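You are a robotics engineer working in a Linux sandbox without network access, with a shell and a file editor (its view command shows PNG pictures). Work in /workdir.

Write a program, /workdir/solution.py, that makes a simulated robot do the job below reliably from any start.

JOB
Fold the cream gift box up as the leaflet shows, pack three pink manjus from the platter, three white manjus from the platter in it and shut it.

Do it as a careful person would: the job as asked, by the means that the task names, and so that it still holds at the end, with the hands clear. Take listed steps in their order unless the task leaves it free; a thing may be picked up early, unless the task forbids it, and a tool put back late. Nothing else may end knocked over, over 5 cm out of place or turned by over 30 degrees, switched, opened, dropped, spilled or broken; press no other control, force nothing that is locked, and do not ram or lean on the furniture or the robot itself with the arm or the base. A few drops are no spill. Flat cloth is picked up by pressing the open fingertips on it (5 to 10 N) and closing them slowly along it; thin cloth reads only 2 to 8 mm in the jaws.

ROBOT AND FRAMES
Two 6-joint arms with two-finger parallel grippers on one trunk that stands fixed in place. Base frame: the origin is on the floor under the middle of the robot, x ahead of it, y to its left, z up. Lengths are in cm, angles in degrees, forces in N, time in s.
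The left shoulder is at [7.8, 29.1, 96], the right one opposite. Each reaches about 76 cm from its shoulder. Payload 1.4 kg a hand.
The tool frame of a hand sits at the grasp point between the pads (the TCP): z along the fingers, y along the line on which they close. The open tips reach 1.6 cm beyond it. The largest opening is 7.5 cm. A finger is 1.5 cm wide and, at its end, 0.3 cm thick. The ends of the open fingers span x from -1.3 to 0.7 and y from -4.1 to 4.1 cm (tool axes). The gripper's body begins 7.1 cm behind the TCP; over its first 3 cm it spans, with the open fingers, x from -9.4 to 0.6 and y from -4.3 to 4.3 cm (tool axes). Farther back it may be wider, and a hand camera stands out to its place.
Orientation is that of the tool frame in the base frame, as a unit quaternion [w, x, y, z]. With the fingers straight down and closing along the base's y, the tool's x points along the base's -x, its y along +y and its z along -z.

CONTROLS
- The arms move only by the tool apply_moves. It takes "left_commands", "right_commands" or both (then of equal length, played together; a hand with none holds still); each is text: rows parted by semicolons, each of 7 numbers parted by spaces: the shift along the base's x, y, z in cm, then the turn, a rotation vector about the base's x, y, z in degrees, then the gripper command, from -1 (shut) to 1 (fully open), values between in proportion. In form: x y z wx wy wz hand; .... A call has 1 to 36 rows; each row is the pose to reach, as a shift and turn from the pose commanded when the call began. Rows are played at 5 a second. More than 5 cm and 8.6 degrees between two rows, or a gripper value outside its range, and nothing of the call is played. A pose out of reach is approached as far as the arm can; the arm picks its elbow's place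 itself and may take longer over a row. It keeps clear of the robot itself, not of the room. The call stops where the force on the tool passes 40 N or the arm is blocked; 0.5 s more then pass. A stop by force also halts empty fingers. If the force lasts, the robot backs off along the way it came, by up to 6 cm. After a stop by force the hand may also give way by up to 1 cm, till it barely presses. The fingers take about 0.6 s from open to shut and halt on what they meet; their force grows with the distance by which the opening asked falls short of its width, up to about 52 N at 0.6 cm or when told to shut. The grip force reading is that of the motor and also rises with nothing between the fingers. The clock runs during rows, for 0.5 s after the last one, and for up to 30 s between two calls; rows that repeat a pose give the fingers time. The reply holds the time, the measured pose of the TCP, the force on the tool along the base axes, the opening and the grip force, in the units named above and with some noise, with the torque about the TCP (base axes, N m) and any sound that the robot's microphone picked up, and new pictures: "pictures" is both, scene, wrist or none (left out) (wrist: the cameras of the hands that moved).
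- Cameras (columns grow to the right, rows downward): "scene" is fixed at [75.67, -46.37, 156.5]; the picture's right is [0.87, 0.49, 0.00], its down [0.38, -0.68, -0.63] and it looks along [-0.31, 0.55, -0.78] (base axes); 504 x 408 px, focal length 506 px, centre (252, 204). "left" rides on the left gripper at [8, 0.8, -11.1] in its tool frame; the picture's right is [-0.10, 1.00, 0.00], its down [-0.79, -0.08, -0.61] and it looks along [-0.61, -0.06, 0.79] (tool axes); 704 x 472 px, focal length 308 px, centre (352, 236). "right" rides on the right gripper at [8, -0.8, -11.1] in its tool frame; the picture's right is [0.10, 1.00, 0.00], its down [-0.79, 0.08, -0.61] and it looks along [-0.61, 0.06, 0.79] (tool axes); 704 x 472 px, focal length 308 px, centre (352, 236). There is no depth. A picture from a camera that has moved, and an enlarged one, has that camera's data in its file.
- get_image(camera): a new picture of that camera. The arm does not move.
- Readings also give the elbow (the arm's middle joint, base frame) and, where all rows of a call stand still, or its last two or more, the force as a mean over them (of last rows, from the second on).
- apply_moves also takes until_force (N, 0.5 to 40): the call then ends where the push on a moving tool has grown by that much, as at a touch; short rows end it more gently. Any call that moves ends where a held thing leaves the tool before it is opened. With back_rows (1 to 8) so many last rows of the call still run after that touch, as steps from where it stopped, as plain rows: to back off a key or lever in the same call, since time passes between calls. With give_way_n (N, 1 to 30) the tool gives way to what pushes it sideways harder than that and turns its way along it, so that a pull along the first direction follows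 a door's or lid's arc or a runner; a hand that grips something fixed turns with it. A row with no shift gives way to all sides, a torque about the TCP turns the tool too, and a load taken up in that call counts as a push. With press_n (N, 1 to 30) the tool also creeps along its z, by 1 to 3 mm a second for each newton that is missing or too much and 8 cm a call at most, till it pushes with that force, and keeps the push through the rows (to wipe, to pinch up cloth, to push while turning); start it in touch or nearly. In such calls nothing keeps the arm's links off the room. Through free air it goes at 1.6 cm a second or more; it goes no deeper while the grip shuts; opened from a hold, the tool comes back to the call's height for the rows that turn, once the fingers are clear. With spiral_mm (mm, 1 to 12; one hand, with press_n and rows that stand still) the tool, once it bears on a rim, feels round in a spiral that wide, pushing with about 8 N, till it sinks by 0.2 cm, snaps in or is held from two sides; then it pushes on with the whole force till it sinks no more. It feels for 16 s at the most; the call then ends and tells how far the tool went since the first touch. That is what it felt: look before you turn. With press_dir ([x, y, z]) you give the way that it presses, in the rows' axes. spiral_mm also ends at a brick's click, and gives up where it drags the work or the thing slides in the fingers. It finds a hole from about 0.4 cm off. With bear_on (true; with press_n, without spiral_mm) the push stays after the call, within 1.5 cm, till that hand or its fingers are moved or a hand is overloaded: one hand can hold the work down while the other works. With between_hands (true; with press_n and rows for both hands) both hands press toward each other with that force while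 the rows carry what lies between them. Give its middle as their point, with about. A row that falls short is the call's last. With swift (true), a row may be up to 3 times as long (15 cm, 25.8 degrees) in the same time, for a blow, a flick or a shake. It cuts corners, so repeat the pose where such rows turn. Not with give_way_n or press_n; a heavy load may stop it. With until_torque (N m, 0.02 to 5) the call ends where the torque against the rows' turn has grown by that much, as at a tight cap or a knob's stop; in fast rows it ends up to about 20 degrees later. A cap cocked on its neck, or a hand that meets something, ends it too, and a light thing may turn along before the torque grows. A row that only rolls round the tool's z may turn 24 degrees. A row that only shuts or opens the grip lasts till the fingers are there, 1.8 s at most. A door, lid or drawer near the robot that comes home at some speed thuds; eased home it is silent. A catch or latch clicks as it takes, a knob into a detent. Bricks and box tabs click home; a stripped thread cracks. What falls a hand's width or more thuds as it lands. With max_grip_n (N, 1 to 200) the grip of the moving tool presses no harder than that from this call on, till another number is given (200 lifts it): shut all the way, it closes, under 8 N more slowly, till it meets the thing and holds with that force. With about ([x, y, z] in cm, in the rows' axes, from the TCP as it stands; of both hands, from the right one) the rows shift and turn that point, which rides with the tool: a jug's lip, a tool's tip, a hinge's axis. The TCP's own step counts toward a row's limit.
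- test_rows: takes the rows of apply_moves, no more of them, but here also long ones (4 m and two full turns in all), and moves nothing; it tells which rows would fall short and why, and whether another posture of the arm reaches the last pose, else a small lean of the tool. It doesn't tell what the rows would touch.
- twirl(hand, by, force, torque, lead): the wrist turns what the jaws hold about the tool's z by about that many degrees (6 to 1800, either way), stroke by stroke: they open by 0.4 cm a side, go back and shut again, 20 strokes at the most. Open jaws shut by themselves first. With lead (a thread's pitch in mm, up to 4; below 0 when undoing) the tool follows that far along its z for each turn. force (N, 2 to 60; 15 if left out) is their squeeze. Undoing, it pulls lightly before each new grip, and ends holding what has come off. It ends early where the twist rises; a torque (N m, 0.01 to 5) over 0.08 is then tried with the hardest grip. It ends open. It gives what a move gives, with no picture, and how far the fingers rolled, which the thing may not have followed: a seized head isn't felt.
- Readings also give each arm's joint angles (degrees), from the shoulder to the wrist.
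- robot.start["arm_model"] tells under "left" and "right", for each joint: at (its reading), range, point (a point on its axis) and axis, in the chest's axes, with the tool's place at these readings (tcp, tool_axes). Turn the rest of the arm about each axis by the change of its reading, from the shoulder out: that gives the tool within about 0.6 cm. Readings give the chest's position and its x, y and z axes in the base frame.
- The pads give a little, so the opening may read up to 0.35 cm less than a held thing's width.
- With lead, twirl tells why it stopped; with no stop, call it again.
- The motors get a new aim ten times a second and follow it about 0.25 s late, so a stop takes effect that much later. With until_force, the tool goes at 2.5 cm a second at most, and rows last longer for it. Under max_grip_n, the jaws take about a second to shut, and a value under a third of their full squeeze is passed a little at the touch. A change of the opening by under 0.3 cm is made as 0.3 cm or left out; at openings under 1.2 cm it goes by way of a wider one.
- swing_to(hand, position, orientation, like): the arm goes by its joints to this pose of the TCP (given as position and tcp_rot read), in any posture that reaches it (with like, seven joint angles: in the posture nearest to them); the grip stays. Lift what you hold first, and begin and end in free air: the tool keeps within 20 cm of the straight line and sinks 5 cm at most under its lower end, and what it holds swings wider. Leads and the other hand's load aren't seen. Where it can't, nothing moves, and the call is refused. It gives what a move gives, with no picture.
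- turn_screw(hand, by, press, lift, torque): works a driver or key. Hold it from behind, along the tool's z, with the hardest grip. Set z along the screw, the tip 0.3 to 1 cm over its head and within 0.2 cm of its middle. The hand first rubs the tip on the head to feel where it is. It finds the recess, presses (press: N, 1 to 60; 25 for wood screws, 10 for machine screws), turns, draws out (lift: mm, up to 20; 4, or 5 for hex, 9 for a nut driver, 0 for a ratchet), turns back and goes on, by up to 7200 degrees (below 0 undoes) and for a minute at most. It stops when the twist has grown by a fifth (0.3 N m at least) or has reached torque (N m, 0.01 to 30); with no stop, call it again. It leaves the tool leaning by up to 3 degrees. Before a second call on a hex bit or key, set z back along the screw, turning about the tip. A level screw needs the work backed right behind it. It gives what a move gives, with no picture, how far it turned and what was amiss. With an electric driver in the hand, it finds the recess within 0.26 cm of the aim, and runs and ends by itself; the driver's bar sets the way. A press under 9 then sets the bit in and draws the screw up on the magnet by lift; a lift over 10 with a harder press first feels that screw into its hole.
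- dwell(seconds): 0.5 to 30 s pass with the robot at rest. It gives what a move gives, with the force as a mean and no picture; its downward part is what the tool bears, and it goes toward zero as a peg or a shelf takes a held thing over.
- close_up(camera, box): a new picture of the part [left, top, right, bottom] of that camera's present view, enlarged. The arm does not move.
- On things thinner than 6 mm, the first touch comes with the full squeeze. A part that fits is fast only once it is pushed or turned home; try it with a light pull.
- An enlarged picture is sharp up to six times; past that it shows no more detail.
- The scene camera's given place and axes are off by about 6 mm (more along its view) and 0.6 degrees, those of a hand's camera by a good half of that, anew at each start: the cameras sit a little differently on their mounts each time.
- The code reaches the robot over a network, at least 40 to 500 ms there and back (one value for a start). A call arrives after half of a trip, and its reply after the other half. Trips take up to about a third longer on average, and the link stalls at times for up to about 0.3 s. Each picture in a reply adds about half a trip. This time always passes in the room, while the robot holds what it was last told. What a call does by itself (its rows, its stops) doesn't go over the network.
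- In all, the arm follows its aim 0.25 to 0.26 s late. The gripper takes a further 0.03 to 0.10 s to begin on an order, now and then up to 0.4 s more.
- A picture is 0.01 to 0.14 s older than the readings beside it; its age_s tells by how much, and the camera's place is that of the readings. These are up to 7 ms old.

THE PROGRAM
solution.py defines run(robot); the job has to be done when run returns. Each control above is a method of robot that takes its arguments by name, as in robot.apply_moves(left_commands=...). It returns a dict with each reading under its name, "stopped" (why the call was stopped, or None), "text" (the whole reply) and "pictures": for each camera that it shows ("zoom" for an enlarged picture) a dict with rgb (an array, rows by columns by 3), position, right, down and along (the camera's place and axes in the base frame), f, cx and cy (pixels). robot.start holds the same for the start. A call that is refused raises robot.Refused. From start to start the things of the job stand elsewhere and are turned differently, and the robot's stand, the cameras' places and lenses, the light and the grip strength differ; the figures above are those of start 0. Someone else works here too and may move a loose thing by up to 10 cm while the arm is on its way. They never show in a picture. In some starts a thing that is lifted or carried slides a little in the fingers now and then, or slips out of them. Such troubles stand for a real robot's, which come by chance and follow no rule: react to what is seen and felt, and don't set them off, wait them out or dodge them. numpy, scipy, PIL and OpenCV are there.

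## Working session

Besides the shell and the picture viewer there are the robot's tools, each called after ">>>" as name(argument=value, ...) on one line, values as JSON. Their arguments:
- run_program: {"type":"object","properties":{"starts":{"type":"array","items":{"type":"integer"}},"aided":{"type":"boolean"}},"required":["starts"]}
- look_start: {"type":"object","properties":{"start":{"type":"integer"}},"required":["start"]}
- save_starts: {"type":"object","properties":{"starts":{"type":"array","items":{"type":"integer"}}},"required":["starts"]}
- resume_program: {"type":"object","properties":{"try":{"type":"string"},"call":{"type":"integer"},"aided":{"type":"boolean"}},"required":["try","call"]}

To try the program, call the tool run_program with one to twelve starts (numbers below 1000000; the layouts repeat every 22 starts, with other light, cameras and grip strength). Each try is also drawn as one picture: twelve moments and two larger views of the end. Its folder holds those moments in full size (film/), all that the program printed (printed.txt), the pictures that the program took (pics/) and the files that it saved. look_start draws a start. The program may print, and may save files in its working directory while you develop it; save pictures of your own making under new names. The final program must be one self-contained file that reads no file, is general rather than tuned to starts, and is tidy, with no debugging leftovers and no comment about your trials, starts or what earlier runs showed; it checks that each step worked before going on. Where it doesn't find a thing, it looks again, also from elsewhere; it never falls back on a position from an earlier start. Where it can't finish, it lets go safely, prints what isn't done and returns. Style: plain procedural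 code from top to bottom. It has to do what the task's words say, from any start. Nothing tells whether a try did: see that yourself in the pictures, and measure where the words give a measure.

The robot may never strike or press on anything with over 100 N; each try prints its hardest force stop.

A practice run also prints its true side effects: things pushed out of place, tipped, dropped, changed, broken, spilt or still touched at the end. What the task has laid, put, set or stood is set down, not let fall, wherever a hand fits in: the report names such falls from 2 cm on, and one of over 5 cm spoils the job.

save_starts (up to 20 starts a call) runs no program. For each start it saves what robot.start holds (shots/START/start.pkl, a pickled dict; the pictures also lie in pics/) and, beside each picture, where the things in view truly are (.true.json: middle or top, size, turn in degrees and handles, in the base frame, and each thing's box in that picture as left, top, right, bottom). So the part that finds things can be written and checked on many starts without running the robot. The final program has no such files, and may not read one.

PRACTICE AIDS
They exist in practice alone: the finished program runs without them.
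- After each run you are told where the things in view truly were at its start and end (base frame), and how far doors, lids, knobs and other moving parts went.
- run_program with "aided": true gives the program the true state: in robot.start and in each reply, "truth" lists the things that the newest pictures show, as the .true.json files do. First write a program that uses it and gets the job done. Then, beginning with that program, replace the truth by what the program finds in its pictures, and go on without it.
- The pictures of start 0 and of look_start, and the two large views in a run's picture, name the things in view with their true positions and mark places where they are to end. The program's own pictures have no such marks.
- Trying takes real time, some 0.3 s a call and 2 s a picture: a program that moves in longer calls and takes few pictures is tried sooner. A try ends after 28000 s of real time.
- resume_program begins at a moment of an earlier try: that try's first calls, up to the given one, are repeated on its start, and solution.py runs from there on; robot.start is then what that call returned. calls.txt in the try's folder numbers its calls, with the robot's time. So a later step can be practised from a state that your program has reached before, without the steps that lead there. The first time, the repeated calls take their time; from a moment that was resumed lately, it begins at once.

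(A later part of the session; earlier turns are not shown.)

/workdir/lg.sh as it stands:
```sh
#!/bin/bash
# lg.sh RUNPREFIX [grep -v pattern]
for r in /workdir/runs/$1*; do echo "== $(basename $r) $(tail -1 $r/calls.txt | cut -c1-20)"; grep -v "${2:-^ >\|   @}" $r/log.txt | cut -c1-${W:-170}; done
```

```bash
cd /workdir; W=170 ./lg.sh 075_start0 '   @\|food' | cut -c1-190
```

```text
== 075_start0 573 1660.2 s close_u
   calibrated 0.6 0.99 [0.99 0.96 0.95 0.97 0.98 0.97 0.97 0.94 0.98 0.94]
 = [45] look u16.7 v40.0 -46 q0.99 e[0. 0.] -0
 > fold the left side l c0.0 robot3.6 p[-13. -0. 3.] z[0.1 0. ] r c0.9 rs5.0 p[6. -0. 0.] z[-0.3 0.2] ap1.7
[53] up L [-10.8 0.1 3. ] e[0.4 0.1 -0.1] F[-10. 0. -0.] g6.6 ls=32 box[ 1. -0.]-0
[56] over L [-5.4 0.1 2.5] e[-0. 0.1 0.2] F[-5. -0. 8.] g3.8 lfe=-7 ls=138 lbe=-7 box[ 1. -0.]-0
 = [62] look u16.7 v40.2 -46 q0.96 e[-0.1 0. ] -0 rs0 ls82
 > move the box l c0.0 lbe1.5 p[-11. 3. 7.] z[0. 0.] 
[68] moved L [-10.2 -1.4 3.5] e[0. -0.1 0.1] F[-0. 1. -1.] g0.2 lfe=-1 ls=89 lbe=-1 box[ 0.8 -3.8]-0
 = [71] look u16.5 v36.3 -45 q0.95 e[-0. 0.1] -1
 > fold the right side r c0.5 manjus5.9 p[13. -6. 3.] z[-0.1 -0. ] l c0.6 robot-0.1 p[-6. -5. 0.] z[0.4 0.1] ap0.0
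[79] up R [11.2 -6.1 2.5] e[0. -0.1 -0.7] F[12. 3. -0.] g6.6 ls=83 rs=25 box[0.9 0. ]-1
[82] over R [5.1 -6. 2.7] e[-0.2 -0. 0.3] F[4. 1. 9.] g3.9 rfe=-10 rs=140 box[0.9 0. ]-1
 = [88] look u16.5 v36.4 -45 q0.83 e[-0.1 0.1] -1 rs85
 > fold the left back ear l c0.0 bw2.6 p[-11. 11. 7.] z[0.1 0. ] r c0.8 rfe3.0 p[6. -10. 0.] z[-0. 0.4] ap3.1
[96] pinch L [-10.3 10.7 2.7] e[0.2 -0.3 -0.2] F[1. -1. 2.] g0.2 ls=84 rfe=-6 lbe=-0 box[ 0.9 -0. ]-1
[97] over L [-8.7 4.3 3.2] e[0.1 0.3 0.1] F[2. 0. -2.] g0.2 lbe=154 bw=-1 rs=84 box[ 0.9 -0. ]-1
[99] back L [-6.8 7.2 3.1] e[-0.1 0. -0.2] F[-3. -1. 0.] g0.2 lbe=93 box[ 0.9 -0. ]-1
 = [105] look u16.5 v36.4 -45 q0.85 e[-0.1 0.1] -1 lbe91
 > fold the right back ear l c3.7 bw2.6 p[11. 12. 7.] z[-0.1 0.1] r c0.7 lfe2.6 p[-0. -4. 0.] z[-0.1 0.4] ap2.8
[113] pinch L [10.4 12.6 2.6] e[0. 0. -0.3] F[0. -1. 1.] g0.2 bw=-0 box[ 0.9 -0. ]-1
[114] over L [5.3 6.1 2.9] e[0.1 0.1 -0.3] F[1. -0. -1.] g0.2 rs=88 rbe=105 box[ 0.9 -0. ]-1
[116] back L [5.6 9.8 2.9] e[0. 0.1 -0.3] F[4. 2. -1.] g0.2 rbe=63 box[ 0.9 -0. ]-1
 = [122] look u16.5 v36.5 -45 q0.88 e[-0. 0.] -1 rbe61
 > fold the right back ear l c0.9 base2.8 p[6. 10. 7.] z[0. -0.1] r c1.3 robot0.6 p[0. -10. 0.] z[-0.1 0.3] ap0.6
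[130] pinch L [6.3 9.6 3.2] e[0. -0.1 -0.1] F[0. 0. -1.] g0.2 rs=86 rbe=61 box[ 1. -0.]-1
[131] over L [8.4 2.9 3.2] e[0. -0.1 0.1] F[-4. -0. 1.] g0.2 bw=-1 rbe=154 box[ 1. -0.]-1
[133] back L [5.7 6.6 3.5] e[-0. -0.1 0.1] F[-4. -1. 0.] g0.2 rbe=98 box[ 1. -0.]-1
 = [140] look u16.5 v36.5 -45 q0.91 e[-0. 0.] -1 rbe91
 > fold the right front ear r c3.0 fw2.6 p[11. -13. 7.] z[-0.1 -0. ] l c0.4 rbe3.2 p[-0. 10. 0.] z[0. 0.] ap4.8
[148] pinch R [10.5 -12.9 2.5] e[0.1 -0.3 -0.4] F[1. -1. 1.] g0.2 rfe=0 lbe=91 bw=-0 rbe=91 box[ 1.  -0.1]-1
[149] over R [4.9 -5.8 3.2] e[-0.5 0.1 -0.2] F[-1. -0. -1.] g0.2 rfe=104 rs=83 box[ 1.  -0.1]-1
[151] back R [5.4 -9.8 3.2] e[-0.4 -0.1 -0.2] F[-1. 5. -2.] g0.2 rfe=63 box[ 1.  -0.1]-1
 = [157] look u16.5 v36.5 -45 q0.94 e[-0. -0.] -1 rfe62
 > fold the right front ear r c1.4 base2.7 p[8. -9. 7.] z[-0.4 -0.1] l c0.5 rbe3.2 p[-0. 10. 0.] z[0. 0.] ap2.0
[165] pinch R [6.6 -8.6 2.8] e[-0.4 0.6 -0.4] F[-0. 1. -0.] g0.2 rfe=74 rs=81 box[ 0.9 -0.1]-1
[166] over R [8.2 -4. 2.6] e[-0.3 -0.1 -0.5] F[-1. -0. -2.] g0.2 rfe=148 box[ 0.8 -0.3]-2
[168] back R [6. -7.1 3. ] e[-0.5 -0.2 -0.3] F[1. 3. -1.] g0.2 rfe=96 box[ 0.8 -0.3]-2
 = [174] look u16.3 v36.2 -46 q0.93 e[-0.1 0.1] -1 rfe89
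 > move the box l c0.0 base2.9 p[11. 3. 7.] z[0. 0.] 
[180] moved L [15.8 5.9 3.1] e[-0.3 -0.2 -0.2] F[-4. -1. 0.] g0.2 rfe=88 rs=89 box[6.4 2.9]1
 = [183] look u21.9 v39.1 -45 q0.94 e[-0.1 -0. ] -0 rs86
 > fold the left front ear l c0.6 robot1.7 p[-11. -10. 7.] z[0.1 -0.3] r c0.8 rs1.3 p[5. 0. 0.] z[-0.2 0.4] ap1.8
[191] pinch L [-10.3 -11.7 2.7] e[0.2 -0.4 -0.2] F[-1. 1. 1.] g0.2 lfe=-0 rs=85 box[ 0.9 -0.1]-0
[192] over L [-8.3 -3.5 2.9] e[0.1 0.4 -0.2] F[1. 1. -5.] g0.2 lfe=150 ls=82 box[ 0.9 -0.1]-0
[194] back L [-6.1 -7.4 3.1] e[0.4 -0.1 -0.2] F[1. 1. -1.] g0.2 lfe=90 ls=83 box[ 0.9 -0.1]-0
 = [200] look u21.8 v39.1 -45 q0.95 e[-0. -0.] -0 lfe91
 > lift the front r c1.0 rs1.6 p[8. -15. 3.] z[-0.1 -0. ] l c0.9 ls0.2 p[-4. -6. 0.] z[0.3 -0.2] ap0.9
[208] up R [6.1 -14.7 5. ] e[-0.5 -0.5 -0.3] F[7. -6. -2.] g6.6 lfe=89 fw=30 wt=4 iw=2 box[ 0.9 -0.2]-1
 = [214] look u21.8 v39.1 -46 q0.92 e[-0. -0.] -0 lfe99/89 fw11 wt2
 > raise the front r c0.5 rfe3.5 p[0. -16. 5.] z[0. 0.2] l c1.4 rbe2.2 p[-0. 4. 0.] z[0.1 -0.2] ap0.9
[221] over R [-0.2 -5.7 9.3] e[-0.2 -0.1 0.4] F[-0. -5. 1.] g6.5 fw=76 wt=8 iw=7 box[ 1.  -0.1]-0
[223] pinch R [-0.4 -9.4 7.6] e[-0.4 -0.4 0. ] F[0. -0. 0.] g0.2 fw=70 wt=10 iw=10 box[ 1.  -0.1]-0
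[224] bent R [-0.1 -13.3 2.5] e[-0.1 -0.3 -0.3] F[1. 3. 3.] g0.2 fw=3 iw=86 box[ 1.  -0.1]-0
 = [232] look u21.8 v39.1 -46 q0.93 e[-0. -0.] -0 lfe98/89 fw24 wt5 iw46
 > roll the front r c0.0 wt1.6 p[-4. -16. 8.] z[0. 0.2] l c1.4 rbe1.6 p[0. 6. 0.] z[0.2 -0.4] ap2.5
[239] raised R [-4. -9. 7.6] e[-0.2 -0.4 -0.5] F[-0. -6. 2.] g3.9 fw=64 wt=6 iw=72 box[ 1. -0.]-0
[243] roll 168 R [-3.9 -7.3 6.1] e[-0.1 0. -0.2] F[-1. -0. 1.] g4.8 fw=70 wt=8 iw=90 box[ 1. -0.]-0
[248] roll 187 R [-3.8 -6.1 5.4] e[-0. 0.5 0.2] F[-1. -1. 7.] g4.8 fw=81 box[ 1. -0.]-0
[253] roll 205 R [-3.7 -6.1 3.9] e[0.1 0.1 -0.2] F[-1. 2. 1.] g4.0 fw=88 iw=109 box[ 1. -0.]-0
[256] roll 220 R [-3.7 -6.3 3.4] e[0.1 -0.2 -0.1] F[-1. -2. 4.] g3.2 fw=90 ls=84 iw=121 box[ 1. -0.]-0
[258] roll 234 R [-3.7 -6.3 3.2] e[0.1 -0. 0.4] F[0. -3. 7.] g2.9 wt=11 iw=123 box[ 1. -0.]-0
   # 259 stopped in row 1 (right hand): the held thing left the tool; the commanded pose is now the measured one
[259] slip L [-0.1 5.2 0.5] e[-0. -0.3 0.8] F[-1. -0. 0.] g0.0 R [-4. -6.6 3.3] e[-0.5 -0.2 0.1] F[1. -0. 1.] g2.3 lfe=90 wt=16 ls=86 iw=128 box[0.9 0. ]-0
[260] pinch R [-3.8 -6.9 3.3] e[-0. 0.4 1. ] F[1. 2. 8.] g1.0 wt=47 ls=87 iw=125 box[1.  0.2]-0
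[261] tipped R [-4.1 -6.9 3.5] e[-0.3 0.3 1.2] F[-1. -2. 3.] g1.0 wt=52 iw=122 box[1.  0.2]-0
[262] down R [-3.9 -7.1 3.2] e[0. 3.3 5.7] F[1. 0. 19.] g1.0 wt=54 box[1.  0.2]-0
[263] down R [-3.9 -7.3 2.9] e[0.1 4.8 7.7] F[0. -1. 25.] g0.9 wt=57 iw=120 box[1.  0.2]-0
[264] down R [-4.1 -7.6 2.4] e[0. 6.1 8.9] F[1. 1. 30.] g0.9 wt=65 iw=114 box[1.  0.2]-0
   # 265 heard: click, click
   # 265 stopped in row 6 (right hand): the arm was blocked; the commanded pose is now the measured one
Trying to lock the front wall: the move ended early: stopped in row 6 (right hand): the arm was blocked; the commanded pose is now the measured one
   reset right [0.43 0.13 0.32]
   reset left [-0.05 -0.07 -0.43]
 = [275] look u21.7 v39.6 -45 q0.87 e[-0.1 -0. ] -1 rs90 ls89 rfe98 lfe98/90 fw90 wt57/80 iw115
 > move the box l c0.0 base2.9 p[10. 3. 7.] z[0. 0.] 
[281] moved L [-1.9 -8.7 3.3] e[0.1 -0.2 -0.1] F[2. 0. -2.] g0.2 wt=80 iw=99 rfe=90 rs=90 box[-11.4 -11.2]-1
 = [284] look u9.4 v28.4 -45 q0.79 e[-0.1 0.2] -1 rfe87 lfe104/90 wt52
 > fold the tuck flap l c0.0 lf7.0 p[-3. 29. 3.] z[-0. -0.1] r c1.6 lbe-0.1 p[-0. 17. 0.] z[-0.1 0.6] ap-0.2
[292] up L [-2.9 26.9 2.4] e[0.1 -0.5 -0.3] F[-0. 12. 2.] g6.6 lf=32 box[0.8 0. ]-1
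[295] over L [-3. 23.7 3.1] e[-0. -0.6 0.2] F[1. 4. 2.] g4.0 lf=114 box[0.8 0. ]-1
 = [302] look u9.3 v28.6 -45 q0.78 e[-0.1 0.1] -1 lfe104/90 lf69
 > fold the right wing l c0.0 lf3.3 p[12. 19. 3.] z[-0.1 0. ] r c2.5 lbe1.4 p[-4. 18. 0.] z[-0. 0.7] ap0.1
[311] up L [9.6 19. 2.3] e[-0.4 -0. -0.4] F[12. 1. 2.] g6.6 lf=68 rlw=32 box[ 0.8 -0.1]-1
[314] over L [4.5 18.9 1. ] e[-1.1 -0.1 -0.7] F[3. 1. 2.] g3.8 rlw=165 box[ 0.8 -0.1]-1
 = [321] look u9.2 v28.6 -45 q0.77 e[-0.1 0.1] -1 wt63 rlw103/99
 > fold the left wing l c0.0 lf3.3 p[-12. 19. 3.] z[0.1 0. ] r c1.4 rlw2.5 p[2. 18. 0.] z[-0.1 0.6] ap1.9
[329] up L [-9.6 18.7 2.6] e[0.4 -0.3 -0. ] F[-11. -1. 1.] g6.6 llw=33 rlw=99 box[ 0.9 -0.1]-1
[332] over L [-4.9 19. 1.3] e[0.6 -0. -0.5] F[-2. 1. 4.] g3.8 llw=159 box[ 0.9 -0.1]-1
 = [338] look u9.2 v28.8 -45 q0.82 e[-0.1 0.1] -1 llw96
 > move the box l c0.0 base2.9 p[10. 3. 7.] z[0. 0.] 
[344] moved L [20.8 6.1 3.2] e[-0.1 -0.2 -0.2] F[-3. 0. -1.] g0.2  box[11.5  3.2]0
 = [347] look u19.7 v32.1 -45 q0.82 e[-0.1 -0. ] -0 lfe105/90 wt51
 > crease the back wall l c0.2 llw1.4 p[-10. -1. 8.] z[0. 0.2] 
 = [358] look u19.1 v32.1 -45 q0.83 e[-0.1 -0. ] -1 lfe104/90 bw26
 > pack r c0.1 manjus1.6 p[24. -2. 7.] z[0.1 0.2] r c0.1 lfe1.1 p[0. -3. 7.] z[-0. 0.2] 
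[364] down R [24. -1.8 1.4] e[-0.2 0.1 -0. ] F[-1. 1. 1.] g7.0 rbe=90 box[ 0.9 -0.1]-1
[365] grip R [23.9 -1.9 0.9] e[-0.2 -0. -0.6] F[-1. -1. 1.] g4.4  box[ 0.9 -0.1]-1
[370] set R [-0.1 -3.4 0.3] e[-0.2 -0.4 -0.3] F[2. -3. 1.] g4.4 ls=91 lbe=90 box[ 0.9 -0.1]-1
 = [375] look u19.2 v32.1 -45 q0.81 e[-0.1 0. ] 0 lfe105/90
 > pack l c0.4 rs1.0 p[24. 6. 7.] z[0.5 0.1] l c0.8 rs0.3 p[6. -3. 7.] z[0.3 -0.5] 
[381] down L [23.9 5.9 1.4] e[-0.3 -0.1 -0.1] F[-1. -0. 1.] g7.0 bw=25 box[ 0.9 -0.1]0
[382] grip L [24. 6. 1.2] e[-0.2 -0.1 -0.3] F[1. -1. 1.] g4.4  box[ 0.9 -0.1]0
[387] set L [6.1 -3.1 0.8] e[-0.2 -0.1 -0.2] F[-0. -1. 1.] g4.4  box[ 0.9 -0.1]0
 = [392] look u19.2 v32.1 -45 q0.81 e[-0.1 0. ] 0 lfe105/90
 > pack r c0.5 manjus1.9 p[24. 14. 7.] z[0.2 0.6] r c0.5 fw2.3 p[-0. 4. 7.] z[-0.1 0.6] 
[398] down R [23.6 13.4 1.2] e[-0.2 -0.4 -0.4] F[-2. -4. 0.] g7.0 llw=95 box[ 0.9 -0.1]0
[399] grip R [23.7 13.6 1.2] e[-0.2 -0.1 -0.3] F[0. -2. 2.] g4.4  box[ 0.9 -0.1]0
[404] set R [-0.1 3.9 1.1] e[0. 0.1 0. ] F[0. 2. 0.] g4.4  box[ 0.9 -0.1]0
 = [409] look u19.2 v32.1 -45 q0.81 e[-0.1 0. ] 0 lfe104/90
 > pack r c0.4 manjus3.7 p[32. -2. 7.] z[0.3 0.5] r c0.7 lbe0.4 p[-6. 3. 7.] z[-0.5 0.3] 
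Trying to pack a white manju: the manju is not where it was
 = [419] look u19.2 v32.1 -45 q0.80 e[-0.1 0. ] 0 lfe104/90
 > pack r c0.5 manjus2.6 p[32. -2. 7.] z[0.3 0.3] r c0.6 rs0.3 p[6. 3. 7.] z[0.3 0.3] 
[426] down R [32.3 -1.6 1.5] e[-0.1 -0.2 -0.1] F[0. 0. 1.] g7.0  box[ 0.9 -0.1]0
[427] grip R [32.2 -1.7 1.1] e[-0.2 -0.3 -0.5] F[-0. -1. 1.] g4.4  box[ 0.9 -0.1]0
[432] set R [6.2 3.3 0.6] e[0.2 -0.2 -0.3] F[1. -3. 1.] g4.4  box[ 0.9 -0.1]0
 = [437] look u19.1 v32.1 -45 q0.81 e[-0.1 0. ] 0 lfe106/90
 > pack r c0.4 manjus3.9 p[32. 6. 7.] z[0.2 0.5] r c0.7 lbe0.4 p[-6. 3. 7.] z[-0.5 0.3] 
Trying to pack a white manju: the manju is not where it was
 = [447] look u19.2 v32.1 -45 q0.82 e[-0.1 0.1] -0 lfe104/90
 > pack r c0.6 manjus4.9 p[32. 6. 7.] z[0.1 0.6] r c0.9 lbe0.4 p[-6. 3. 7.] z[-0.5 0.3] 
[454] down R [32.2 6.3 1.7] e[-0.2 -0.1 -0. ] F[-0. -1. 2.] g7.0  box[ 0.9 -0.1]-0
[455] grip R [32.1 6.3 1.3] e[-0.2 -0.1 -0.4] F[-0. 0. 1.] g4.4  box[ 0.9 -0.1]-0
[460] set R [-6.3 3.2 0.7] e[-0.2 -0.3 -0.3] F[1. -0. 0.] g4.4  box[ 0.9 -0.1]-0
 = [465] look u19.2 v32.1 -45 q0.81 e[-0.1 0.1] 0 lfe104/90
 > pack r c0.6 platter1.4 p[32. 14. 7.] z[0.3 0.7] r c0.3 ls0.0 p[-6. -3. 7.] z[-0.1 0.4] 
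[472] down R [31.9 14.5 2.4] e[-0.1 0.5 0.7] F[1. 2. 0.] g7.0  box[ 0.9 -0.1]0
[473] grip R [31.9 14.5 2.2] e[-0.1 0.5 0.4] F[-0. -3. 1.] g4.4  box[ 0.9 -0.1]0
[479] set R [-6. -2.8 2.1] e[-0.1 -0.3 -0.4] F[0. -1. 1.] g4.4  box[ 0.9 -0.1]0
 = [484] look u19.1 v32.1 -45 q0.81 e[-0.1 0.1] -0 lfe98/90
 > shut the lid l c1.0 rbe2.2 p[2. 28. 11.] z[0.6 -0.4] r c1.1 robot1.2 p[2. -10. 7.] z[-0.2 0.6] ap1.0
[489] seat R [1.7 -7.8 4.5] e[0.2 -0.4 -0.2] F[2. -6. 15.] g1.9  box[ 0.9 -0.1]-0
[505] lid L [1.5 5.7 6.3] e[0.1 0.8 0.1] F[-0. 3. 1.] g7.4 bw=90 l=60 box[0.9 0.1]-0
[508] tuck L [1.4 4.3 6.4] e[-0.1 -0.2 0.2] F[1. 3. 0.] g7.4 R [1.7 -5.7 8.5] e[0.2 0. -0.2] F[-0. -5. 2.] g0.0 bw=87 l=66 lf=118 box[ 0.9 -0.8]-1
[509] in L [1.4 3.7 5.5] e[-0.1 -0.3 0. ] F[2. 3. 3.] g7.4 R [1.7 -6.5 5.4] e[0.2 -0.3 -0.6] F[-0. -2. -0.] g0.0 bw=90 l=76 lf=114 box[ 0.9 -0.8]-1
 = [513] look u18.9 v31.8 -45 q0.72 e[-0. -0.3] -1 rs89 rbe82/90 lbe87/90 wt56 l81 rlw112/99 llw45/95 lf103/95
[515] press L [0.3 4.1 4.2] e[-1.4 -0.4 -0.6] F[2. 3. 11.] g7.4 l=92 box[ 0.7 -0.4]-1
 = [520] look u18.3 v31.7 -45 q0.77 e[-0. -0.3] -1 ls96/91 rbe73 lbe74/90 lfe97/90 wt60 bw89 l96 llw45/95 lf89
Trying to move the box: no room to move the box
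 = [522] look u18.4 v31.7 -45 q0.64 e[-0.1 -0.3] -1 lbe76/90 lfe96/90 wt64 rlw114 llw45/95
 = [524] look u18.4 v31.7 -45 q0.69 e[-0.1 -0.3] -1 lbe77/90 wt63 rlw114 llw45/95
Trying to move the box: no room to move the box
 = [526] look u18.4 v31.7 -45 q0.66 e[-0.1 -0.3] -1 lbe77/90 llw45/95
 = [528] look u18.4 v31.7 -45 q0.69 e[-0.1 -0.3] -1 rbe73 lbe77/90 iw114 llw46/95
Trying to move the box: no room to move the box
 = [530] look u18.5 v31.7 -45 q0.67 e[-0.2 -0.1] -1 lbe80/90 wt64 llw45/95 lf88
 = [532] look u18.5 v31.7 -45 q0.69 e[-0.2 -0.2] -1 lbe80/90 rlw111 llw45/95
 > shut the lid l c0.6 rbe0.2 p[3. 9. 11.] z[0.1 -0.6] r c1.2 l0.1 p[3. -10. 7.] z[-0.2 0.7] ap2.0
[537] seat R [3.2 -7.4 3.9] e[0.2 -0.1 -0.8] F[-1. -1. 10.] g1.9 l=94 lf=86 box[ 1.  -0.3]-1
[543] lid L [2.9 4.9 5.6] e[-0.1 -0. -0.6] F[1. 1. -0.] g7.2 bw=88 box[ 1.  -0.3]-1
   # 544 stopped in row 5 (right hand): the held thing left the tool; the commanded pose is now the measured one
Trying to shut the lid: what was held has left the fingers
   reset right [ 0.34  0.35 -0.18]
 = [554] look u18.7 v30.0 -46 q0.72 e[-0.3 -0.1] 0 lbe81/90 wt67 bw92/88 l90/94 llw46/95 lf76
Trying to move the box: no room to move the box
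 = [556] look u18.7 v29.9 -46 q0.67 e[-0.2 -0. ] 0 lbe77/90 fw100 iw117 rlw114 llw42/95
 = [558] look u18.7 v29.9 -46 q0.66 e[-0.2 -0. ] 0 lbe77/90 fw100 iw117 llw42/95
Trying to move the box: no room to move the box
 = [560] look u18.7 v29.9 -46 q0.64 e[-0.2 0. ] 0 rbe71 lbe79/90 wt36 rlw111 llw42/95
 = [562] look u18.7 v29.9 -46 q0.63 e[-0.2 0. ] 0 rbe71 lbe78/90 wt36 rlw111 llw42/95
Trying to move the box: no room to move the box
 = [564] look u18.7 v29.9 -46 q0.64 e[-0.2 0. ] 0 lbe78/90 llw42/95
 = [566] look u18.7 v29.9 -46 q0.63 e[-0.2 0. ] 0 lbe78/90 llw42/95
Trying to move the box: no room to move the box
 = [568] look u18.7 v29.9 -46 q0.67 e[-0.2 0. ] 0 rbe76 lbe79/90 bw87 l95 llw42/95 lf71
 = [570] look u18.8 v29.9 -46 q0.69 e[-0.2 0. ] 0 lbe80/90 bw87 l95 llw42/95 lf71
Trying to move the box: no room to move the box
 = [572] look u18.8 v29.9 -46 q0.70 e[-0.2 0. ] 0 lbe80/90 fw90 wt61 rlw108 llw42/95
Stopped: could not move the box. Not done: shut the box.
```

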